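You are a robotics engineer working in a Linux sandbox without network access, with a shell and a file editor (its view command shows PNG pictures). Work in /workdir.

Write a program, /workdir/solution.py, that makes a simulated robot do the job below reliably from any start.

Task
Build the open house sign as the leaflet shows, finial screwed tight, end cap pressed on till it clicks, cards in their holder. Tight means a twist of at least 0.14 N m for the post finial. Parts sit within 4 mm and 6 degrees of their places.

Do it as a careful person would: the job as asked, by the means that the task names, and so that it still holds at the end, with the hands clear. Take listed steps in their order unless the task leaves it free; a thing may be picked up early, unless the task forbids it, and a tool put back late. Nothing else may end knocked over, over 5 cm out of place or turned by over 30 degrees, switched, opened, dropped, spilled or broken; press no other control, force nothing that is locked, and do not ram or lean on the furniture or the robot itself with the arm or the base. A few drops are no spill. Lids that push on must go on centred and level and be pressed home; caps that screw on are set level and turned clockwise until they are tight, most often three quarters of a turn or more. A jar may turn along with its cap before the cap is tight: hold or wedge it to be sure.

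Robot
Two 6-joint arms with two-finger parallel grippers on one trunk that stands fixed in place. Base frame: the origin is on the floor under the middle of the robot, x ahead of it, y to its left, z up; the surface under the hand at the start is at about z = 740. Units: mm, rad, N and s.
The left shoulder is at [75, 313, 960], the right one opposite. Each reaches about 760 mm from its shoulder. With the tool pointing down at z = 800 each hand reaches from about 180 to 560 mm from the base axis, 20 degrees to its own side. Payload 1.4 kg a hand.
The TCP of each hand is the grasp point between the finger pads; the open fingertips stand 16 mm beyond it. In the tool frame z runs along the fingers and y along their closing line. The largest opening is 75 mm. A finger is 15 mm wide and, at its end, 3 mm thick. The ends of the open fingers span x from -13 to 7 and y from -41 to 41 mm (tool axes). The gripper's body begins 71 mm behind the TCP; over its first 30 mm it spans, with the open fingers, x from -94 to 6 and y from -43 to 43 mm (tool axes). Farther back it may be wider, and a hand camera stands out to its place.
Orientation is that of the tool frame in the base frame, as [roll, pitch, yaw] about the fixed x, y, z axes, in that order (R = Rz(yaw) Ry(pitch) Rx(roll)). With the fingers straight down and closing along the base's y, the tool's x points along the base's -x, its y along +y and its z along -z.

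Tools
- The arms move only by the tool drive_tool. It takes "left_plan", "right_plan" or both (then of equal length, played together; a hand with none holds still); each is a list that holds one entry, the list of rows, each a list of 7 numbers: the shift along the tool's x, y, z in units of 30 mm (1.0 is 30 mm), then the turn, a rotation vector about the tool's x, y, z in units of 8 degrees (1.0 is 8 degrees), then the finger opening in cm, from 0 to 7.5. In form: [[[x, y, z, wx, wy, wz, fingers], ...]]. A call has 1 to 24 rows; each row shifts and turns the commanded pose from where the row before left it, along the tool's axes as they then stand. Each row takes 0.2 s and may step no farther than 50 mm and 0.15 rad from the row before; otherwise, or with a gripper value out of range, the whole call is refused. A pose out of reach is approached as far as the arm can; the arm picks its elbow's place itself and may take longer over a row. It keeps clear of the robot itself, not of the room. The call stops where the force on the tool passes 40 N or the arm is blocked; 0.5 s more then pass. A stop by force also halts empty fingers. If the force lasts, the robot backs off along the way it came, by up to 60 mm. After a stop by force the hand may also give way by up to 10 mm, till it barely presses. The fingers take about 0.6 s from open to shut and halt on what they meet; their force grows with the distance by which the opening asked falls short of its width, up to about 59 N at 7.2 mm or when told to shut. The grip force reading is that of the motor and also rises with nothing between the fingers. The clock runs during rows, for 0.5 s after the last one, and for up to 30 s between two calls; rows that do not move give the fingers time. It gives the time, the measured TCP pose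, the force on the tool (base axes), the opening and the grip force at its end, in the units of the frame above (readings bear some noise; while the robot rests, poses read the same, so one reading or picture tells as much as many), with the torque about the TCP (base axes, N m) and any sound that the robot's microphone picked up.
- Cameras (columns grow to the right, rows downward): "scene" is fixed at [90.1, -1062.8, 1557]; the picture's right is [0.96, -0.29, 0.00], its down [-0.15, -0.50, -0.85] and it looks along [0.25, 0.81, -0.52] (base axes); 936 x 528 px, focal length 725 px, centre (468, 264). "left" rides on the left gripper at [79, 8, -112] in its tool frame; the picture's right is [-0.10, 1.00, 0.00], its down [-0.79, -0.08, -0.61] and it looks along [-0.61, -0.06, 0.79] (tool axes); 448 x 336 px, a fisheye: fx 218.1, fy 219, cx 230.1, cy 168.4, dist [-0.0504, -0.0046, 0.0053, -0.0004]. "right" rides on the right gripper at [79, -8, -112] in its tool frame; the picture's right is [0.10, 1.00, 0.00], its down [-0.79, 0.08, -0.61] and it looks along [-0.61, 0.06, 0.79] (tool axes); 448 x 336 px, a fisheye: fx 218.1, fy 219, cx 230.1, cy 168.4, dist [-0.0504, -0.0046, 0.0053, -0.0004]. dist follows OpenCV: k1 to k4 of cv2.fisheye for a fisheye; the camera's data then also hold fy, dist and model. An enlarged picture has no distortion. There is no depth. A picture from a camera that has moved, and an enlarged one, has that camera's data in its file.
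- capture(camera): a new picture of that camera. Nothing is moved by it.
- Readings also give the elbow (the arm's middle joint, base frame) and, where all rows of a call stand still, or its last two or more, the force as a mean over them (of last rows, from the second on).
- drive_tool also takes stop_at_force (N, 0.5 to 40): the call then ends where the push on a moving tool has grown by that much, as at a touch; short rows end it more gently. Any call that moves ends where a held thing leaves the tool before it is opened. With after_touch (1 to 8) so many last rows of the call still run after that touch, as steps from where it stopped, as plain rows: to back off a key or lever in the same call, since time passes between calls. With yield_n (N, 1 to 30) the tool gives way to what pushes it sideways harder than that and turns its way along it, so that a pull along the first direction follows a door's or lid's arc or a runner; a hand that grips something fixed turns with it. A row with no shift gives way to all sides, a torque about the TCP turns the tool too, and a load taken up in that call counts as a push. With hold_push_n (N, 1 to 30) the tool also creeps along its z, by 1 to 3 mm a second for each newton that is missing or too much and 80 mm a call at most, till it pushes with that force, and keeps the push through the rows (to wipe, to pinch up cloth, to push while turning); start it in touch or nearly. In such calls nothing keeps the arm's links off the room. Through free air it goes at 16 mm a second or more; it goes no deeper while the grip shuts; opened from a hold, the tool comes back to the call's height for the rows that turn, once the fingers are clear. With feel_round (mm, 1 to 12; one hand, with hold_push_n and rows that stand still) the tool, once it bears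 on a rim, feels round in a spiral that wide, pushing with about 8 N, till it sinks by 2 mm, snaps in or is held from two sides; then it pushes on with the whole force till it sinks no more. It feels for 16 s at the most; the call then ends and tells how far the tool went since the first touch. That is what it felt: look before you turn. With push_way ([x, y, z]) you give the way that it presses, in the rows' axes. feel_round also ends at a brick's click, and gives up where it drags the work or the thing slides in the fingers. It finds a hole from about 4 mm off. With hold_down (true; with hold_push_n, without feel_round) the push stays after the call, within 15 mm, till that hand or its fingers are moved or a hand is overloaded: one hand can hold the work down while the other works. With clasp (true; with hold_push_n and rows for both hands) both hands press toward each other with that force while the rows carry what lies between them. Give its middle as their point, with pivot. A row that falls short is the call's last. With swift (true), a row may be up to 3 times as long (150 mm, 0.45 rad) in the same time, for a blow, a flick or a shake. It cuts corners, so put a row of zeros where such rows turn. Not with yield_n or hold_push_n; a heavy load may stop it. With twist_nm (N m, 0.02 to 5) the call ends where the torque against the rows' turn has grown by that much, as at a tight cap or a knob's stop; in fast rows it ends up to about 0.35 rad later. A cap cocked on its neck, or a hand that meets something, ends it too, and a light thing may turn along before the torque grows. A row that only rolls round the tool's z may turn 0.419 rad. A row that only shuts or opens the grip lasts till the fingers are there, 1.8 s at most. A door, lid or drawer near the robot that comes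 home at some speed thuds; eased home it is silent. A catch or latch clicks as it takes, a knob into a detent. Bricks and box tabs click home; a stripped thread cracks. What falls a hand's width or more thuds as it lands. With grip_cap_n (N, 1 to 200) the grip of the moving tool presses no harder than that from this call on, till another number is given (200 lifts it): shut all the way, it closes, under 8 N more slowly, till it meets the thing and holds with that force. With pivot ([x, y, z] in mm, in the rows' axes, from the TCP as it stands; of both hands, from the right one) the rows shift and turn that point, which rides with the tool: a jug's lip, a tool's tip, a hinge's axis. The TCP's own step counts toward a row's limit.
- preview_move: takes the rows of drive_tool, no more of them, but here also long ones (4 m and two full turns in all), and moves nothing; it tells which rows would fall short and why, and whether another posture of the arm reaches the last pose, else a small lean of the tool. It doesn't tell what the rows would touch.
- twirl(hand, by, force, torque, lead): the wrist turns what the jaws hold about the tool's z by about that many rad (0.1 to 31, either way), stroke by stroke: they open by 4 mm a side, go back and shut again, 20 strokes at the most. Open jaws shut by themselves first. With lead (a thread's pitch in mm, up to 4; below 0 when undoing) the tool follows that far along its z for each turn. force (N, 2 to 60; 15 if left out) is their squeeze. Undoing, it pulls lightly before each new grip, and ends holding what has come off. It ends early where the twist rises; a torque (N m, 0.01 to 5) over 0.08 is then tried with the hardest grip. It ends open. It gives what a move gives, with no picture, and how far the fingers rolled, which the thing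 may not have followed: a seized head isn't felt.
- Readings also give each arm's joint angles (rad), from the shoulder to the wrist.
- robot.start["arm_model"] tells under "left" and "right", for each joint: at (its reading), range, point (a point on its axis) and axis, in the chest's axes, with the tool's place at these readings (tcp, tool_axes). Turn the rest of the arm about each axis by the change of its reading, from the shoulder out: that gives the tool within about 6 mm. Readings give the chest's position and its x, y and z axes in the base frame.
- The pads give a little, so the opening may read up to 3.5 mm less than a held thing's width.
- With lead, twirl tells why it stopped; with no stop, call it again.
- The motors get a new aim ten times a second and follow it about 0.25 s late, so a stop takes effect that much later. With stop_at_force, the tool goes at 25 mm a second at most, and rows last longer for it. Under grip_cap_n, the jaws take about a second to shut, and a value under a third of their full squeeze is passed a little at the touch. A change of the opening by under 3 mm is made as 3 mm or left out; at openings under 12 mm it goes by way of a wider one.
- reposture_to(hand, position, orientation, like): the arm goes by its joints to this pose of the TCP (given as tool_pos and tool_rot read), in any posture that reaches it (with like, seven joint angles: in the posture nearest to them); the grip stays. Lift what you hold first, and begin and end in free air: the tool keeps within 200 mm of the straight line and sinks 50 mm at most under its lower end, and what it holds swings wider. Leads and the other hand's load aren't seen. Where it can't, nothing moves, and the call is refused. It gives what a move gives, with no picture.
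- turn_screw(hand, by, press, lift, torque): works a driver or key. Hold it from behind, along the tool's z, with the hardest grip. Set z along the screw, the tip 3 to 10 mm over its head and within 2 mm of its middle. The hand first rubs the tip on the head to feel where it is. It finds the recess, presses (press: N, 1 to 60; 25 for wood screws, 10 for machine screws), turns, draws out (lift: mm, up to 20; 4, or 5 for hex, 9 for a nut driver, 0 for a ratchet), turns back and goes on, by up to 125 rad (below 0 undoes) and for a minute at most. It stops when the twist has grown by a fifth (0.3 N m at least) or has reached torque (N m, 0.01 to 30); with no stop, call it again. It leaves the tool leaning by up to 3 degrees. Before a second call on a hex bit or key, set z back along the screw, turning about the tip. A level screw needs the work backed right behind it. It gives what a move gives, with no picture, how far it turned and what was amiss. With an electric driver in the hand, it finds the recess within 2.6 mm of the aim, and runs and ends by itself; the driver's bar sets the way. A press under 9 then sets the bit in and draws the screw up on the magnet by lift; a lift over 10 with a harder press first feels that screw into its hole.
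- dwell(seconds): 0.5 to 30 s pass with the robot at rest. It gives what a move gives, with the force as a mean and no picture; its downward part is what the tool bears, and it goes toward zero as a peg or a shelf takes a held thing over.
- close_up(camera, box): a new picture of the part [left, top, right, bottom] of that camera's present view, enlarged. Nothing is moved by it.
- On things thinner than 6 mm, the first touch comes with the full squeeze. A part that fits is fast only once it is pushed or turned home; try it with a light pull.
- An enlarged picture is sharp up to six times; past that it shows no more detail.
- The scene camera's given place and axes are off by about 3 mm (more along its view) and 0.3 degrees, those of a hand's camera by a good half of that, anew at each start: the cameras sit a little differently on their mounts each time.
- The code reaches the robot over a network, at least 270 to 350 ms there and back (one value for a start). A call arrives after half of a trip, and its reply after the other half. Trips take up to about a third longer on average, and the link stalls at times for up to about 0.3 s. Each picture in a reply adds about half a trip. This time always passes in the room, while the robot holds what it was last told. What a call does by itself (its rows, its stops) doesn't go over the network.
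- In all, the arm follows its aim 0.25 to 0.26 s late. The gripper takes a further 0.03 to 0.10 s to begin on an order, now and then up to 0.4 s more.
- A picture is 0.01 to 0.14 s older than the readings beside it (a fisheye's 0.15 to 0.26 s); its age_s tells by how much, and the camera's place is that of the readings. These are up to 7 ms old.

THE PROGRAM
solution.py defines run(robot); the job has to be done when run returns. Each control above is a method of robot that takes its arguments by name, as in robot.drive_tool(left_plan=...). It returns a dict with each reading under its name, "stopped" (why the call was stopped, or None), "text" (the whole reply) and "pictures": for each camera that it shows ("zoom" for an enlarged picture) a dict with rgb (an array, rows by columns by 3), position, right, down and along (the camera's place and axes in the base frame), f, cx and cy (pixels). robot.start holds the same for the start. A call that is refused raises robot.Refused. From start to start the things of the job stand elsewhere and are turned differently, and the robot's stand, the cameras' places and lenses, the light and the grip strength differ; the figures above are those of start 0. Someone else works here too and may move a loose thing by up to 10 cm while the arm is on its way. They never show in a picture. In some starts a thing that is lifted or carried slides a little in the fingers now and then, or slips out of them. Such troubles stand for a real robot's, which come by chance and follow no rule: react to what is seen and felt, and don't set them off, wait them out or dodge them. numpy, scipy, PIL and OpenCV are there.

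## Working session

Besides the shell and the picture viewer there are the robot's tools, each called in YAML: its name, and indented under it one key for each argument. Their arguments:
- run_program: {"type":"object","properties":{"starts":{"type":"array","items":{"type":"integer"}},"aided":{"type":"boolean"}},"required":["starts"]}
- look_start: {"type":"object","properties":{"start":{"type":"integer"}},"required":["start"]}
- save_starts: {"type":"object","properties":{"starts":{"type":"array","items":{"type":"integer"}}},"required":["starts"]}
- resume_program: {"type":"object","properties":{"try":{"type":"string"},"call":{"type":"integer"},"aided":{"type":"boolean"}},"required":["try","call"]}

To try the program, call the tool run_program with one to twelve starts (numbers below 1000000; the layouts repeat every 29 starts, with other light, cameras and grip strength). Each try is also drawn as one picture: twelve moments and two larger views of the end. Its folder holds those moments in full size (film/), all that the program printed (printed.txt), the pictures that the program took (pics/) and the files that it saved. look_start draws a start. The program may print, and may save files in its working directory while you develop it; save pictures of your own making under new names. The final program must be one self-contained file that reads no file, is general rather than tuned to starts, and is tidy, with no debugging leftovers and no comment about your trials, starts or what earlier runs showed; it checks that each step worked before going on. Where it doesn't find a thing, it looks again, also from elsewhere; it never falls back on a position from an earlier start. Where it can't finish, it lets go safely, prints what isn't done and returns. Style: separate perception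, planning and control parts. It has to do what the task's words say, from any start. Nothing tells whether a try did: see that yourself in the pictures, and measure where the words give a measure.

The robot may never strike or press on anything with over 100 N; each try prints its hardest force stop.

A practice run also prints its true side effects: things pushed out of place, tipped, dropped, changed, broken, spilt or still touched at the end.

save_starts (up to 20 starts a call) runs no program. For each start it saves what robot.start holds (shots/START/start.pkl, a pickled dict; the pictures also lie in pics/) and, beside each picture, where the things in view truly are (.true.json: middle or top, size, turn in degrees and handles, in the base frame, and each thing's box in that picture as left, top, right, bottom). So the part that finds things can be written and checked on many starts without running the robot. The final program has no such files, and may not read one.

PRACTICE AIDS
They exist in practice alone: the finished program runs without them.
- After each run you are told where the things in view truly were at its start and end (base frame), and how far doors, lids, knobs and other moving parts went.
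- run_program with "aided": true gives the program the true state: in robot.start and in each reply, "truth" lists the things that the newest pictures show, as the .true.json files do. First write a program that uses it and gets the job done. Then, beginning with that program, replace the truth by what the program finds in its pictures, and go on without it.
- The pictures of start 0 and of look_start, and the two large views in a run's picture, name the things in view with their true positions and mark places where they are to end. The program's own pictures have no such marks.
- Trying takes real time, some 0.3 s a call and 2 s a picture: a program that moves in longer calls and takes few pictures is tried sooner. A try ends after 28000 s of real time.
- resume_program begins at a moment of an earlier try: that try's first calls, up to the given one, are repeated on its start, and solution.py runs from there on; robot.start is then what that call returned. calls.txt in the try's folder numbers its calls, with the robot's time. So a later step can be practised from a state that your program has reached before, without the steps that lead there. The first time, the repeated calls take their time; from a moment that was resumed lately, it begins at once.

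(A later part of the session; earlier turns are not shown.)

```bash
cd /workdir && wc -l src/*.py dev.py exp/r1.py exp/mock.py && cat src/70_job.py
```

```text
   127 src/00_head.py
   206 src/10_shape.py
   122 src/15_parts.py
   158 src/20_kin.py
   217 src/30_view.py
   207 src/35_belief.py
    79 src/37_find.py
   125 src/38_eyes.py
    69 src/50_space.py
    84 src/52_path.py
   332 src/55_grasp.py
   254 src/60_hands.py
   501 src/70_job.py
    58 dev.py
    26 exp/r1.py
    78 exp/mock.py
  2643 total
# ======================================================================================
# The job
# ======================================================================================

STEPS = ("post", "arm", "peg", "panel", "cap", "rider", "finial", "holder", "cards")
SOUGHT = ("base", "rack", "leaflet", "panel", "rider", "holder", "arm", "post", "cards", "finial", "cap", "peg")
ATTEMPTS, MOVES = 6, 8  # for one step, and for one attempt


class Worker:
    """Fetches parts and brings them to their seats."""

    def __init__(self, robot):
        self.belief = RobotBelief(robot.start)
        self.eyes, self.hands = Eyes(robot, self.belief), Hands(robot, self.belief)
        self.built, self.last_hold = ["base"], None
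        self.trail = {side: [] for side in SIDES}  # joint angles by which a hand gets back into free air

    # ---- getting about

    def obstacles(self, side):
        load = self.belief.load(side)
        return surroundings(self.belief.poses(), load and load[0]) + self.belief.bodies(OTHER[side])

    def path(self, side, goal):
        belief, space = self.belief, Space(self.obstacles(side))
        arm, gap, load = belief.arms[side], max(belief.gap[side], self.hands.opening[side]), belief.load(side)
        if Space(belief.bodies(OTHER[side])).of_arm(arm, goal[None], gap, load)[0] < 0:
            return None
        return find_path(arm, space, gap, load, belief.q[side], goal)

    def park(self, side):
        if np.abs(self.belief.q[side] - PARKED[side]).max() > 0.1:
            self.follow_path(side, self.path(side, PARKED[side]))

    def follow_path(self, side, path):
        if path is None:
            raise Trouble(f"the {side} arm finds no free way")
        self.trail[side] = np.vstack([joint_line(*leg, 40) for leg in zip([self.belief.q[side], *path], path)])
        self.hands.go(side, path, pace=0.8 if self.belief.load(side) else 1.0)
        self.trail[side] = path[-1:]

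    def retreat(self, side):
        trail, self.trail[side] = self.trail[side], []
        if len(trail):
            for q in trail[norm(trail - self.belief.q[side]).argmin()::-1][:3]:
                self.hands.reach(side, self.belief.arms[side].tool(q), step=6)

    def travel(self, side, goal):
        path = self.path(side, goal)
        if path is None and not self.belief.load(OTHER[side]):
            self.park(OTHER[side])
            path = self.path(side, goal)
        self.follow_path(side, path)

    def make_room(self, side, tools):
        """Parks the other arm if it is near poses that this hand is to take."""
        q = self.belief.arms[side].solve(np.array(tools))[0]
        if Space(self.belief.bodies(OTHER[side])).of_arm(self.belief.arms[side], q, WIDEST).min() < AMPLE:
            self.park(OTHER[side])

    # ---- looking

    def check_sign(self, views, strict=True):
        for name in self.built[1:]:
            self.belief.loosen(name, spread(0.1, 0.15))
        base = self.belief["base"]
        sighting = self.eyes.best_fit(views, self.built, [on_table(base, 0.2, 0.06), on_table(base, 5, 2)])
        if sighting.merit > Eyes.SEEN:
            self.belief.adopt(sighting.belief)
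        elif strict and sighting.expected > 120 and sighting.found < 0.25:
            raise Trouble("the sign isn't where it was")

    def survey(self, wanted, rounds=1):
        """Looks the table over from one pair of lookouts after another, till the wanted parts are found."""
        unsure = [name for name in SOUGHT if self.belief.parent.get(name) is None]
        for k in range(6):
            for side, order in zip(SIDES, ((0, 1, 2), (1, 0, 2))):
                if not self.belief.load(side):
                    self.hands.opening[side] = WIDEST
                    self.travel(side, LOOKOUTS[side][order[k % 3]])
            views = [self.eyes.overview(camera) for camera in ("scene", *SIDES)]
            if "base" in unsure and self.eyes.find("base", views if k > 1 or rounds == 1 else views[:1]):
                unsure.remove("base")
            if "base" not in unsure:
                for view in views[1:]:
                    self.check_sign([view], strict=False)
                for name in set(self.belief.poses()) - {*unsure, *self.built, "leaflet"}:
                    self.eyes.follow(views, [name], [spread(0, 0)])
                unsure = [name for name in unsure if not self.eyes.find(name, views)]
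            trace("UNSURE", k, unsure)
            if k >= rounds - 1 and not {"base", *wanted} & {*unsure}:
                break
        return unsure

    def check_lying(self, name, camera):
        shape, at = PARTS[name].shape, self.belief[name]
        views = [self.eyes.whole(camera)] + self.eyes.close(camera, apply(at, shape.middle), min(shape.radius, 60) + 15)
        self.check_sign(views)
        return self.eyes.follow(views, [name], [on_table(at, 0.5, 0.5), on_table(at, 6, 8, 1)])

    def has_lost(self, name, side):
        return self.belief.gap[side] < min(width for _, _, width, _ in PARTS[name].pinches) - 3.6

    def check_held(self, name, side, views):
        if self.has_lost(name, side):
            raise Trouble(f"the {name} has slipped out of the hand")
        back = adjoint(inv(self.belief.local[name]))
        slips = [spread((0.5, 0.15, 0.5), np.array([0.3, 1, 0.3])), spread((3, 1, 3), np.array([1.5, 5, 1.5])),
                 spread((8, 1, 8), np.array([3, 15, 3]))]
        return self.eyes.follow(views, [name], [back @ slip @ back.T for slip in slips], least=0.2)

    def look_at_held(self, name, side):
        shape = PARTS[name].shape
        middle = apply(self.belief[name], shape.middle)
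        views = [self.eyes.whole(side), *self.eyes.close(side, self.belief[side][:3, 3], shape.radius + 20)]
        for camera in ("scene", OTHER[side]):
            if self.eyes.in_sight(camera, apply(self.belief[name], part_skin(name)), name) > 0.3:
                views += self.eyes.close(camera, middle, shape.radius + 20)
        self.check_sign(views)
        self.check_held(name, side, views)

    # ---- taking

    def close_on(self, name, side, grasp):
        width = grasp.widths[0]
        gap = self.hands.grip(side, 0, 25 if name == "cards" else 200)
        trace("gap", gap, width)
        if not width - 4 < gap < width + 2.5:
            raise Trouble(f"the fingers shut to {gap:.0f} mm on the {name}")
        held = self.belief.relative(name, side)[0]
        pinch = apply(held, grasp.tools[0][:3, 3])
        held = shifted(turned(held, swing(held[:3, :3] @ grasp.tools[0][:3, 1], Y), pinch), -pinch[1] * Y)
        back = adjoint(inv(held))
        self.belief.put(name, held, back @ spread(1.5, np.array([1.5, 2, 1.5])) @ back.T, side)

    def come_up(self, name, move, look):
        """Brings the open fingers round a part; look checks where the part is."""
        side = move.side
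        self.belief.reframe(name, move.part)
        on_part = inv(self.belief[name]) @ move.part @ move.grasp.tools[0]

        def tool_at(depth):
            return self.belief[name] @ on_part @ pose(depth * Z)

        roomy = Space(self.obstacles(side)).of_hand(tool_at(-APPROACH)[None], 50)[0] > 8
        self.hands.opening[side] = max(move.gap, 50 * roomy)
        self.travel(side, self.hands.joints_for(side, tool_at(-APPROACH)))
        look()
        self.hands.opening[side] = move.gap
        glide = Glide(self.hands, side, side, tool_at)
        glide.home_in(10 - APPROACH, 2.5, tries=2)
        glide.steer_to(-16)
        glide.steer_to(-6)
        look()
        glide.home_in(0, 1.0, tries=3)

    def take(self, name, move):
        def look():
            if not self.check_lying(name, side):
                raise Trouble(f"the {name} isn't where it was")

        side, tool = move.side, move.part @ move.grasp.tools[0]
        self.make_room(side, [tool, tool @ pose(-APPROACH * Z)])
        self.come_up(name, move, look)
        self.close_on(name, side, move.grasp)
        self.hands.reach(side, shifted(self.belief[side], LIFT * Z), step=6)
        self.trail[side] = []
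        self.look_at_held(name, side)
        trace("held", unscrew(self.belief.local[name] @ move.grasp.tools[0]) / (1, 1, 1, DEG, DEG, DEG))

    def let_go(self, side):
        self.hands.grip(side, max(self.belief.gap[side] + OPEN_TO_LEAVE + 2, 16))
        self.hands.reach(side, self.belief[side] @ pose(-APPROACH * Z), step=8)
        self.trail[side] = []

    def hand_over(self, name, side, move):
        def look():
            middle, radius = apply(self.belief[name], PARTS[name].shape.middle), PARTS[name].shape.radius + 10
            self.check_held(name, side, [view for camera in SIDES for view in self.eyes.close(camera, middle, radius)]
                            + [self.eyes.whole(move.side)])

        tool = move.part @ inv(self.belief.local[name])
        self.make_room(side, [tool])
        self.travel(side, self.hands.joints_for(side, tool))
        self.come_up(name, replace(move, part=self.belief[name]), look)
        self.close_on(name, move.side, move.grasp)
        self.let_go(side)
        self.look_at_held(name, move.side)

    def set_down(self, name, side, move):
        def tool_at(depth):
            return shifted(move.part, -depth * Z) @ inv(self.belief.local[name])

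        self.make_room(side, [tool_at(-LIFT), tool_at(0)])
        self.travel(side, self.hands.joints_for(side, tool_at(-LIFT)))
        self.look_at_held(name, side)
        glide = Glide(self.hands, side, side, tool_at)
        for depth in (-16, -9, -4):
            glide.steer_to(depth)
        glide.press_to(1, 1.5)
        glide.relax()
        lying = shifted(move.part, (self.belief[name] - move.part)[:3, 3] * (1, 1, 0))
        self.belief.put(name, lying, on_table(lying, 2, 3, 0.5))
        self.let_go(side)
        if not self.check_lying(name, side):
            raise Trouble(f"the {name} didn't stay where it was set down")

    # ---- placing

    def watch(self, side, spots, tools, way):
        """Brings the other hand's camera to see spots from across this hand's line of sight."""
        belief, other = self.belief, OTHER[side]
        arm = belief.arms[side]
        sweep = [body for q in arm.solve(np.array(tools))[0] for body in arm.bodies(q, belief.gap[side] + OPEN_TO_LEAVE)]
        own = unit(belief[f"{side} camera"][:3, 3] - spots.mean(0))
        blind = unit(own - way * (own @ way))
        options = viewpoints(belief, other, spots, self.obstacles(other), self.obstacles(other) + sweep,
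                             lambda ways: -1.5 * (ways @ blind) ** 2 - (ways @ own) ** 2 + 2 * np.minimum(ways[:, 2], 0.55))
        self.hands.opening[other] = WIDEST
        for q in options[:4]:
            path = self.path(other, q)
            if path is not None:
                return self.follow_path(other, path)

    def views_of(self, spot, side):
        views = [view for camera in (side, OTHER[side]) for view in (self.eyes.whole(camera), *self.eyes.close(camera, spot, 60))]
        return views + (self.eyes.close("scene", spot, 80) if self.eyes.in_sight("scene", spot + 25 * circle(8)) > 0.4 else [])

    def look_at_joint(self, name, glide, pressing=False):
        self.belief.loosen(glide.side, pressing * spread(1.5, 0.6))
        views = self.views_of(glide.point, glide.side)
        self.check_sign(views)
        self.check_held(name, glide.side, views)
        trace("seen", glide.depth, glide.miss(glide.depth), difference(self.belief[name], glide.pose_at(0) @ glide.askew)[3:] / DEG)

    def depth_under_load(self, name, glide):
        """How deep a part is seen to be while the arm bends under a push."""
        unbent = self.belief.local[glide.side]
        self.look_at_joint(name, glide, pressing=True)
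        depth = glide.depth
        self.belief.local[glide.side] = unbent
        self.belief.loosen(glide.side, spread(0.5, 0.15))
        return depth

    def free_corners(self, name, glide):
        """The corners of a part's nose with which there is room to lead."""
        if PARTS[name].corner is None:
            return []
        belief, side, options = self.belief, glide.side, glide.corners(PARTS[name].corner)
        tools = np.array([glide.leaning(corner) for corner in options]) @ inv(belief.local[name])
        costs = sweep_costs(belief.arms[side], Space(self.obstacles(side)), belief.gap[side],
                            [(glide.pose_at(depth) @ tools, 0) for depth in (-STANDOFF, 3)], slack=2.0)
        return list(itertools.compress(options, np.isfinite(costs)))

    def enter(self, name, glide, mouth):
        """Gets a part's nose into the mouth that lies at the given depth."""
        part, corners_left = PARTS[name], [] if mouth else self.free_corners(name, glide)
        enough = mouth + part.bite
        for attempt in range(10):
            corner = corners_left[attempt // 2 % len(corners_left)] if corners_left and attempt % 5 < 4 else None
            if not mouth:
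                glide.line_up(-STANDOFF, pose() if corner is None else glide.leaning(corner))
            glide.steer_to(mouth - 11)
            glide.steer_to(mouth - 8)
            self.look_at_joint(name, glide)
            glide.steer_to(mouth - 5)
            glide.home_in(mouth - 2.5, 0.6 if corner is None else 1.2)
            if corner is None:
                glide.press_to(mouth + 3, 1, attempt % 2)
            else:
                glide.edge_in(corner, min(10, part.travel + 2))
            if glide.depth < enough + 3:
                glide.press_to(min(glide.depth + 4, part.travel + 1), 2.5, 1.5)
            if self.depth_under_load(name, glide) > enough:
                trace("ENTERED", name, attempt)
                return
            glide.back_to(mouth - STANDOFF)
        raise Trouble(f"the {name} doesn't go in")

    def push_home(self, name, glide, goal):
        """Pushes a part as deep as the goal; harder, and with a wiggle, only where it sticks."""
        efforts = [(1.5, 0), (3, 1), (4, 2), (6, 1.5), (6, 2.5), (9, 2)]
        while efforts:
            start = glide.depth
            stuck = glide.press_to(min(start + 12, goal + 1), *efforts[0]) < start + 5
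            if (stuck or glide.depth > goal - 1) and self.depth_under_load(name, glide) > goal - 1.2:
                return glide.relax()
            if stuck:
                efforts.pop(0)
        raise Trouble(f"the {name} doesn't go home")

    def on_way_in(self, name, depth):
        part = PARTS[name]
        return self.belief[part.host] @ shifted(part.seat, (depth - part.travel) * part.way + part.lift * Z)

    def place(self, name, side, move):
        part, belief = PARTS[name], self.belief
        belief.reframe(name, belief[name] @ inv(move.part) @ belief[part.host] @ part.seat)
        way, goal = belief[part.host][:3, :3] @ part.way, part.travel - part.spare
        tools = [self.on_way_in(name, depth) @ inv(belief.local[name]) for depth in (-STANDOFF, goal / 2, goal)]
        tools.append(tools[-1] @ pose(-APPROACH * Z))
        self.make_room(side, tools)
        self.travel(side, self.hands.joints_for(side, tools[0]))
        mouth = apply(belief[part.host] @ part.seat, part.noses[0]) - way * (part.travel + 4)
        self.watch(side, mouth + 12 * circle(5) @ rot(swing(Z, way)).T, tools, way)
        checkpoint(self, name + " lined up")
        glide = Glide(self.hands, side, name, functools.partial(self.on_way_in, name), part.noses[0])
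        self.look_at_joint(name, glide)
        if not np.isfinite(self.routes(name).places(side, self.grasp_in(side), slack=3.5)[0].cost):
            raise Trouble(f"the {name} has turned too far in the hand")
        for glide.nose in np.array(part.noses, float):
            mouth = norm(glide.nose - part.noses[0])
            for station in (mouth / 2.5, mouth - STANDOFF) if mouth else ():
                self.push_home(name, glide, station)
            self.enter(name, glide, mouth)
        self.seat(name, glide)

    def seat(self, name, glide):
        """Brings a part that has entered home, lets go of it and looks whether it stays."""
        part, belief, side = PARTS[name], self.belief, glide.side
        {"cap": self.press_on, "finial": self.set_on}.get(name, self.push_home)(name, glide, part.travel - part.spare)
        self.last_hold = Move("take", 0, None, side, self.grasp_in(side), belief.gap[side] + OPEN_TO_TAKE)
        trace("released at", unscrew(inv(belief[part.host] @ part.seat) @ belief[name]) / (1, 1, 1, DEG, DEG, DEG))
        belief.put(name, part.seat, spread(1.5, 1), part.host)
        self.let_go(side)
        if not self.inspect(name, side):
            belief.hang(name, None)
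            raise Trouble(f"the {name} isn't seen where it was put")

    def inspect(self, name, side):
        """Looks for a part at its seat, if need be from other viewpoints."""
        spots = apply(self.belief[name], PARTS[name].shape.middle) + 20 * (circle(5) + Z)
        for other in (None, side, OTHER[side]):
            if other:
                self.watch(other, spots, [self.belief[other]], Z)
            views = self.views_of(spots.mean(0) - 20 * Z, side)
            self.check_sign(views)
            if self.eyes.follow(views, [name], [spread(0, 0), spread(5, 3)]):
                return True
        return False

    def off_seat(self, name):
        """How far a part is short of its seat, how far beside its way in, and how far turned."""
        part = PARTS[name]
        at = inv(self.belief[part.host]) @ self.belief[name]
        shift = apply(at, part.shape.middle) - apply(part.seat, part.shape.middle)
        turn = swing(at[:3, 2], part.seat[:3, 2]) if part.round else rotvec((inv(part.seat) @ at @ part.turns)[:, :3, :3])
        return -shift @ part.way, norm(np.cross(shift, part.way)), np.min(norm(turn))

    def reseat(self, name):
        """Takes hold again of a part that was left short of its seat."""
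        move = replace(self.last_hold, part=self.belief[name])
        self.come_up(name, move, lambda: self.check_sign(self.views_of(move.part[:3, 3], move.side)))
        self.close_on(name, move.side, move.grasp)
        self.seat(name, Glide(self.hands, move.side, name, functools.partial(self.on_way_in, name), PARTS[name].noses[-1]))

    def press_on(self, name, glide, goal):
        """Presses a part on till it clicks, while the other hand holds the post and pushes back."""
        belief, hands, side, other = self.belief, self.hands, glide.side, OTHER[glide.side]
        glide.relax()
        brace = plan_brace(other, belief.arms[other], belief.poses(), glide.point, glide.way)
        trace("brace", brace.cost, strain_costs(belief.arms[side], belief[side], glide.way))
        self.come_up("post", brace, lambda: self.check_sign([self.eyes.whole(other), *self.eyes.close(other, belief[other][:3, 3], 80)]))
        hands.grip(other, 0)
        hands.grip(side, 0)
        at_ease, hands.heard = dict(hands.aim), ""
        bends = {side: glide.push(1), other: -hands.bends(other, belief[other][:3, 3]) @ glide.way}
        for force in (8, 16, 22, 27, 32, 37, 42, 46):
            hands.drive({hand: at_ease[hand] + np.linspace(force - 4, force, 4)[:, None] * bends[hand] for hand in SIDES})
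            trace("cap", force, glide.depth, glide.miss(glide.depth), [hands.reply[f"{hand}_contact_force"] for hand in SIDES])
            if clicked := "click" in hands.heard or "snap" in hands.heard:
                break
        hands.relax(*SIDES)
        self.look_at_joint(name, glide)
        self.let_go(other)
        if not clicked:
            raise Trouble(f"the {name} doesn't click")

    def set_on(self, name, glide, goal):
        glide.press_to(glide.depth + 3, 3, 1)
        self.look_at_joint(name, glide)
        glide.relax()

    def tighten(self, name):
        """Turns a part clockwise, stroke by stroke, till it sits on its host and withstands the twist."""
        belief, hands = self.belief, self.hands
        move, stroke = plan_stroke(name, belief.arms, belief.poses())
        side = move.side
        trace("stroke", side, move.cost, stroke / DEG, move.grasp.tools[0][2])
        angles = np.linspace(0, stroke, int(stroke / (7 * DEG)) + 2)
        on_seat = (inv(belief[PARTS[name].host] @ PARTS[name].seat) @ move.part)[:3, :3] @ axis_turns(2, -angles)

        def height():
            return (belief.local[name] - PARTS[name].seat)[2, 3]

        def tools():
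            return belief[PARTS[name].host] @ PARTS[name].seat @ pose(height() * Z, on_seat) @ move.grasp.tools[0]

        def look():
            belief.loosen(name, spread((0, 0, 0.5), 0))
            self.check_sign(self.views_of(belief[name][:3, 3], side))
            trace("height", height(), [DEV["truth"]["finial"][k] for k in ("centre", "yaw", "tilt")], DEV["truth"]["base"]["yaw"])

        self.park(OTHER[side])
        self.watch(side, belief[name][:3, 3] + 25 * circle(5), [*tools()[::4], *tools()[::4] @ pose(-APPROACH * Z)], Z)
        self.come_up(name, move, look)
        for k in range(int(9 * 2 * np.pi / stroke)):
            slow = height() < 1.0
            trace("gap", hands.grip(side, 0, 12 + 3 * DEV.get("stops", 0) if slow else 12))
            q = hands.joints_for(side, tools())
            aims = q[1:] + hands.lead(side, np.diff(q, axis=0))
            if not slow:
                trace('fast', hands.drive({side: aims}, twist_nm=0.6))
            for j in range(0, len(aims), 4) if slow else ():
                done = hands.drive({side: aims[j:j + 4]}, pace=0.25, twist_nm=0.2)
                self.eyes.whole(side)
                trace("turn", k, j * 7, done, (np.array(hands.reply[f"{side}_torque"]) * 100).round(), [DEV["truth"]["finial"][k] for k in ("centre", "yaw", "tilt")], DEV["truth"]["base"]["yaw"])
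                if not done:
                    DEV["stops"] = DEV.get("stops", 0) + 1
                    break
            hands.grip(side, move.gap)
            hands.go(side, q[:norm(q - belief.q[side]).argmin() + 1][::-1])
            belief.local[name] = shifted(belief.local[name], -stroke / (2 * np.pi) * Z * (not slow))
            if slow or k % 4 == 3 or height() < 1.5:
                look()
            if DEV.get("stops", 0) > 7:
                break
        self.let_go(side)

    # ---- the course of the job

    def routes(self, name):
        return Routes(name, self.belief.arms, self.belief.poses())

    def grasp_in(self, side):
        return Grasps(inv(self.belief.load(side)[1])[None], np.array([self.belief.gap[side] + 1]), np.zeros(1))

    def advance(self, name):
        """Makes the next move that brings a part nearer to its seat."""
        belief, part, side = self.belief, PARTS[name], self.belief.parent[name]
        short, aside, turn = self.off_seat(name)
        if side in SIDES:
            move = self.routes(name).next_move(side, self.grasp_in(side))
        elif np.hypot(short, aside) < 3.2 and turn < 5.5 * DEG or name == "finial" and short < 8 and aside < 3.2:
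            trace("PLACED", name, short, aside, turn / DEG)
            belief.hang(name, part.host)
            return self.built.append(name)
        elif side == part.host:
            trace("MOVE reseat", name, short, aside, turn / DEG)
            return self.reseat(name)
        else:
            move = self.routes(name).first_move()
        trace("MOVE", name, move.kind, side or move.side, move.cost)
        if not np.isfinite(move.cost):
            raise Trouble(f"no way is found to bring the {name} to its place")
        if side is None:
            self.take(name, move)
        else:
            {"place": self.place, "hand over": self.hand_over, "set down": self.set_down}[move.kind](name, side, move)
        checkpoint(self, name + " " + move.kind)

    def come_clear(self):
        """Gets both hands into free air, the empty one first."""
        for side in sorted(SIDES, key=lambda each: bool(self.belief.load(each))):
            load = self.belief.load(side)
            if load and self.has_lost(load[0], side):
                self.belief.forget(load[0])
            elif not load and self.belief.gap[side] > self.hands.opening[side] + 3:
                self.let_go(side)
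            self.retreat(side)

    def install(self, name):
        """Does one step of the leaflet; after a mishap it looks round and goes on from what it finds."""
        for attempt in range(ATTEMPTS):
            try:
                if attempt or not {"base", name} <= {*self.belief.local}:
                    self.come_clear()
                    if missing := {"base", name} & {*self.survey([name])}:
                        raise Trouble(f"the {missing.pop()} isn't found")
                for _ in range(MOVES):
                    self.advance(name) if name not in self.built else None
                if name in self.built and (name != "finial" or self.tighten(name)):
                    return True
            except Trouble as trouble:
                trace("TROUBLE", trouble)
                print(f"At the {name}: {trouble}.")
        return False

    def stand_down(self):
        """Lays down whatever is still held, and takes the hands away."""
        with contextlib.suppress(Trouble):
            self.come_clear()
        for side in sorted(SIDES, key=lambda each: bool(self.belief.load(each))):
            with contextlib.suppress(Trouble):
                if load := self.belief.load(side):
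                    move = self.routes(load[0]).any_set_down(side, self.grasp_in(side))
                    if np.isfinite(move.cost):
                        self.set_down(load[0], side, move)
            with contextlib.suppress(Trouble):
                self.park(side)
```

```bash
cd /workdir && cat exp/mock.py exp/r1.py dev.py go.sh mk.sh tr.sh fs.sh ed.py
```

```text
"""offline stand-in: python3 exp/mock.py layout [eyes] [parts...]"""
import sys,os,pickle,json,glob,types; sys.path.insert(0,'/workdir')
import solution as S
from solution import *
class Mock:
    class Refused(Exception): pass
    def __init__(s,k):
        s.start=pickle.load(open(f'/workdir/shots/{k}/start.pkl','rb')); tr={}
        for f in glob.glob(f'/workdir/shots/{k}/pics/*.true.json'):
            j=json.load(open(f))
            for t in (j if isinstance(j,list) else j['things']):
                if t['name'] in NAMES: tr[NAMES[t['name']]]=t
        s.start['truth']=list(tr.values()); s.W={n:true_pose(t) for n,t in tr.items()}
        if 'leaflet' not in s.W: s.W['leaflet']=pose(np.r_[s.W['base'][:2,3]+(240,-230),0],rot(-Z*np.pi/2))@resting('leaflet',UPRIGHT)
        s.B=RobotBelief(s.start); s.K={h:Kinematics(h,s.start) for h in SIDES}; s.r={k:v for k,v in s.start.items() if k not in('pictures','truth')}
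        s.aim={h:s.K[h].tool(s.B.q[h]) for h in SIDES}; s.held={}; s.note=''; s.n=0; s.events={}; s.turn=0
        s.tone={c:Picture(d).table_tone for c,d in s.start['pictures'].items()}
    def reply(s,stop=None):
        s.n+=1
        if s.n in s.events: s.events.pop(s.n)(s)
        out={**s.r,'stopped':stop,'text':'chest axes'+s.note}; s.note=''; return out
    def setq(s,h):
        K=s.K[h]; q=K.solve(s.aim[h])[0]; r=np.zeros(7); r[K.READ_INDEX]=q*K.signs+K.READ_ZERO
        s.r[h+'_joint angles']=r.tolist(); s.B.read(s.r)
        if h in s.held: n,g=s.held[h]; s.W[n]=s.B[h]@g
    def reposture_to(s,hand,position,orientation,like):
        s.aim[hand]=pose(position,Rotation.from_euler('xyz',orientation).as_matrix()); s.setq(hand); return s.reply()
    def dwell(s,seconds): return s.reply()
    def seat(s,n): return s.W[PARTS[n].host]@PARTS[n].seat
    def drive_tool(s,**k):
        stop=None
        for h in SIDES:
            if h+'_plan' not in k: continue
            rows=np.array(k[h+'_plan'][0]); assert len(rows)<=24 and norm(rows[:,:3]).max()*30<50 and norm(rows[:,3:6]).max()*8*DEG<.15
            for r in rows: s.aim[h]=s.aim[h]@screw(r[:6]*np.r_[30,30,30,[8*DEG]*3])
            f0=s.W['finial']; s.setq(h); o=rows[-1,6]*10; T=s.B[h]
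            if h in s.held and o>s.r[h+'_finger_gap']+.5:
                n=s.held.pop(h)[0]
                if PARTS[n].host and norm((s.seat(n)-s.W[n])[:3,3])<14:
                    s.W[n]=max(s.seat(n)@PARTS[n].turns,key=lambda e:(e*s.W[n])[:3,:3].sum())
                    if n=='finial': s.W[n]=shifted(s.W[n],max(0,3-s.turn/6.28)*Z)
            if h not in s.held:
                s.r[h+'_finger_gap']=o
                for n,F in s.W.items() if o<1 else ():
                    d=[min(cast([(PARTS[n].shape,inv(T@pose((0,40*g,z)))@F)],np.array([-g*Y]))[0][0] for z in(0,5,10,-3,2,13)) for g in(1,-1)]
                    if sum(d)<80:
                        s.r[h+'_finger_gap']=80-sum(d)
                        if n!='post' or F[2,2]<.9 or F[2,3]>755: s.held[h]=(n,inv(T)@F)
            n=s.held.get(h,[0])[0]
            if n=='cap' and norm((s.seat(n)-s.W[n])[:3,3])<14: s.note='\nheard: snap'
            if n=='finial' and norm((s.seat(n)-s.W[n])[:3,3])<8:
                s.turn-=difference(s.W[n],f0)[5]
                if s.turn>20 and 'twist_nm' in k: stop='the twist grew'
        s.B.read(s.r); return s.reply(stop)
    def render(s,camera,d,F):
        p=Picture(d); h,w=p.rgb.shape[:2]; px=np.stack(np.meshgrid(np.arange(0,w,2)+.5,np.arange(0,h,2)+.5),-1)
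        things=surroundings(s.W)+[b for x in SIDES for b in s.B.bodies(x,x!=camera)]
        paint=cast([(a,inv(F)@b) for a,b in things],p.rays(px).reshape(-1,3))[1].reshape(px.shape[:2])
        t=PALETTE[:,:2]+s.tone[camera][:2]; t[ANY]=t[BLACK]; c=np.c_[np.exp(t[:,0]),np.ones(10),np.exp(t[:,1])]; c*=(np.array([1,1.6,.45,1,1,.5,.7,.3,1.2,.3])*105/c.mean(1))[:,None]
        return {**d,'rgb':cv2.GaussianBlur(cv2.resize(c[paint],(w,h)),(0,0),.8)}
    def capture(s,camera): return {'text':'','pictures':{camera:s.render(camera,s.start['pictures'][camera],s.B[camera+' camera'])}}
    def close_up(s,camera,box):
        L=Picture(s.start['pictures'][camera]); r=L.rays(np.reshape(box,(2,2))); r=r[:,:2]/r[:,2:]; f=448/np.abs(r[1]-r[0]).max(); c=224-f*r.mean(0)
        return {'text':'','pictures':{'zoom':s.render(camera,dict(rgb=np.full((448,448,3),99),f=f,cx=c[0],cy=c[1]),s.B[camera+' camera'])}}
def oracle(m):
    def follow(e,views,names,*a,**k):
        n=names[0]; B=e.belief; T=max(m.W[n]@PARTS[n].turns,key=lambda x:(x*B[n])[:3,:3].sum())
        if norm((T-B[n])[:3,3])>20: return False
        B.local[n]=inv(B[B.parent[n]])@T; return True
    def find(e,n,*a,**k): e.belief.put(n,m.W[n],spread(1,1)); return True
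    Eyes.follow=follow; Eyes.find=find; Eyes.overview=Eyes.whole=lambda e,c:e.view_of(c,e.lenses[c]); Eyes.close=lambda *a:[]
if __name__=='__main__':
    k=int(sys.argv[1]); a=sys.argv[2:]; m=Mock(k); d=f'/workdir/runs/mock{k}'; os.makedirs(d,exist_ok=True); os.chdir(d)
    if a[:1]==['eyes']: a=a[1:]
    else: oracle(m)
    S.TODO=a or STEPS; S.CP=None
    if os.environ.get('EV'): exec(os.environ['EV'])
    S.run(m)
def begin(robot):
    w=Worker(Spy(robot)); B=w.belief
    for h in SIDES: w.hands.renew_aim(h)
    for h in SIDES: w.park(h)
    w.survey(SOUGHT,3)
    trace('SURVEYED',[n+off_truth(n,T)[3:] for n,T in B.poses().items()])
    for h in SIDES: trace(h,B.arms[h].flaws/np.r_[[DEG]*6,1,1,1,[DEG]*7])
    DEV['quiet']=False; checkpoint(w,'surveyed')
    return w
def layout(robot):
    import json,glob
    for k in range(29):
        for f in glob.glob(f'/workdir/shots/{k}/pics/*scene.true.json'):
            d=json.load(open(f)); d=d if isinstance(d,list) else d['things']
            if sum(t['centre']==u['centre'] for t in d for u in robot.start['truth'] if t['name']==u['name'] and t['name'] in NAMES)>5: return k
def run(robot):
    k=layout(robot); todo=TODO
    for t in ' '.join(TODO).split('/'):
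        if ':' in t and str(k) in t.split(':')[0].split(): todo=t.split(':')[1].split()
    try:
        w=restore(Worker,Spy(robot),CP) if CP else begin(robot)
        for name in todo:
            if not w.install(name): trace('END gave up',name); break
        w.stand_down()
    except (Trouble,SystemExit) as e: trace('END',repr(e)); print(repr(e))
    except Exception: trace('END CRASH',traceback.format_exc()[-900:])
# ---- development only
import pickle, time, os, traceback
np.set_printoptions(precision=2, suppress=True, linewidth=200)
DEV = dict(log=None, n=0, calls=0, pics=0, t0=time.time(), truth={}, robot=None)
def trace(*a):
    if DEV['log'] is None: DEV['log'] = open('trace.txt', 'w')
    print('%d %.0fs' % (DEV['calls'], time.time() - DEV['t0']), *[round(float(x), 2) if isinstance(x, (float, np.floating)) else x for x in a], file=DEV['log'], flush=True)
def overlay(belief, view, names):
    im = np.ascontiguousarray(view.picture.rgb.astype('u1')); poses = belief.poses()
    for n in names:
        p = Probes(view.picture, PARTS[n].shape, belief.relative(n, view.camera)[0], view.things(belief, poses, n), spread(0, 0), 260)
        if p.count:
            for u, v in zip(p.pixels, Match([p], [np.eye(6)]).pull(np.zeros(p.count))[0]):
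                cv2.circle(im, tuple(int(x) for x in u * 16), 10, (0, 255, 0) if v > .35 else (255, 0, 255), -1, cv2.LINE_AA, 4)
    if im.shape[1] > 448: im = cv2.resize(im[:, 204:732], (448, 448), interpolation=cv2.INTER_AREA)
    return np.pad(im, ((0, 448 - len(im)), (0, 0), (0, 0)))
def trace_fit(belief, s, views, names):
    if not views or DEV.get('quiet'): return
    DEV['n'] += 1; n = names[0]; c = views[0].camera; m = PARTS[n].shape.middle
    a, b = belief.relative(n, c)[0], s.belief.relative(n, c)[0]
    trace('fit#%d' % DEV['n'], n + '+' * (len(names) - 1), 'n%d f%d w%d moved %.1fmm %.1fdeg' % (s.expected, 100 * s.found, 100 * s.weakest, norm(apply(a, m) - apply(b, m)), norm(difference(a, b)[3:]) / DEG))
    if n != 'base' or s.found < .45 or DEV.get('all'):
        show = set(names) | {k for k in s.belief.poses() if k == 'base' or s.belief.parent[k] in PARTS}
        cv2.imwrite('f%03d.jpg' % DEV['n'], np.hstack([overlay(s.belief, v, show) for v in views])[..., ::-1])
def checkpoint(w, tag):
    keep = {k: v for k, v in vars(w).items() if k not in ('belief', 'eyes', 'hands')}
    b = dict(vars(w.belief)); b['arms'] = {s: a.flaws for s, a in b['arms'].items()}
    pickle.dump((keep, b, w.eyes.tones, {k: getattr(w.hands, k) for k in ('aim', 'opening', 'droop')}, {**DEV['start']}), open('cp_%d.pkl' % DEV['calls'], 'wb'))
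    trace('checkpoint', tag)
def restore(cls, robot, path):
    keep, b, tones, h, start = pickle.load(open(path, 'rb')); robot.start = DEV['start'] = start
    w = cls(robot); vars(w).update(keep); w.eyes.tones = tones; vars(w.hands).update(h)
    for s, f in b.pop('arms').items(): w.belief.arms[s].flaws = f
    vars(w.belief).update(b); DEV['calls'] = int(path.split('_')[-1][:-4]); return w
NAMES = {'sign base': 'base', 'sign parts rack': 'rack', 'sign post': 'post', 'sign arm': 'arm', 'brass locking peg': 'peg', 'hanging sign panel': 'panel', 'rider strip': 'rider', 'card holder': 'holder', 'sales card pack': 'cards', 'arm end cap': 'cap', 'post finial': 'finial', 'sign leaflet': 'leaflet'}
def true_pose(t):
    n = NAMES[t['name']]; T = pose(np.r_[t['centre'][:2], 0], rot(Z * t['yaw'] * DEG)) @ resting(n, PARTS[n].rests[0])
    if n in ('panel', 'rider'): T[2, 3] = t['foot_top_z'][0]
    return T
def off_truth(n, at):
    if n not in DEV['truth']: return ''
    T = true_pose(DEV['truth'][n]); m = PARTS[n].shape.middle
    return 'off %.0fmm %.0fdeg' % (norm(apply(at, m) - DEV['truth'][n]['centre']), min(norm(difference(at @ u, T)[3:]) for u in PARTS[n].turns) / DEG)
class Spy:
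    def __init__(s, robot): s.r = robot; s.start = DEV['start'] = robot.start; s.Refused = robot.Refused; s.note(robot.start)
    def note(s, r):
        for t in r.get('truth', []):
            if t['name'] in NAMES: DEV['truth'][NAMES[t['name']]] = t
    def __getattr__(s, name):
        def f(**k):
            try: r = getattr(s.r, name)(**k)
            except s.Refused as e: trace('REFUSED', name, e); raise
            DEV['calls'] += 1; s.note(r)
            if 'chest axes' in r['text']:
                extra = r['text'].split('chest axes')[-1].split('\n')[1:]
                if extra: trace('TEXT', name, ' | '.join(extra)[:330])
            return r
        return f
#!/bin/bash
# go.sh [checkpoint] [todo...]
cd /workdir; cp=${1:-}; shift
{ [ -n "$cp" ] && [ "$cp" != - ] && echo "CP='/workdir/runs/$cp.pkl'" || echo "CP=None"; [ -n "$1" ] && echo "TODO='$*'.split()" || echo "TODO=STEPS"; } > exp/cfg.py
./mk.sh exp/cfg.py exp/r1.py
#!/bin/bash
cat /workdir/src/*.py /workdir/dev.py "$@" > /workdir/solution.py && python3 -m py_compile /workdir/solution.py
#!/bin/bash
# tr.sh run [pattern]
for d in $(ls -d /workdir/runs/$1*); do [ $(ls -d /workdir/runs/$1*|wc -l) -gt 1 ] && echo "== ${d##*/}"
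grep -E "${2:-.}" $d/trace.txt | cut -d' ' -f${F:-3}- | sed -E 's/([0-9]\.[0-9])[0-9]/\1/g; s/ +/ /g; s/\[ /[/g; s/ \]/]/g; s/-?\b0\.0?([] ])/0\1/g' | cut -c1-${W:-150} | tail -${T:-1000}; done
#!/bin/bash
# fs.sh run cols scale n...
r=$(ls -d /workdir/runs/$1*|head -1); c=$2; s=$3; shift 3
python3 /workdir/sheet.py /workdir/v/a.png $c $s $(for n in "$@"; do printf "$r/f%03d.jpg " $n; done)
def sub(f,a,b,n=1):
    p=f if '/' in f or f=='dev.py' else '/workdir/src/'+f
    s=open(p).read(); assert a in s,(f,a); open(p,'w').write(s.replace(a,b) if n==0 else s.replace(a,b,n))
def cut(f,a,b,new):
    p=f if '/' in f or f=='dev.py' else '/workdir/src/'+f
    s=open(p).read(); i=s.index(a); j=s.index(b,i+1) if b else len(s); open(p,'w').write(s[:i]+new+s[j:])
```

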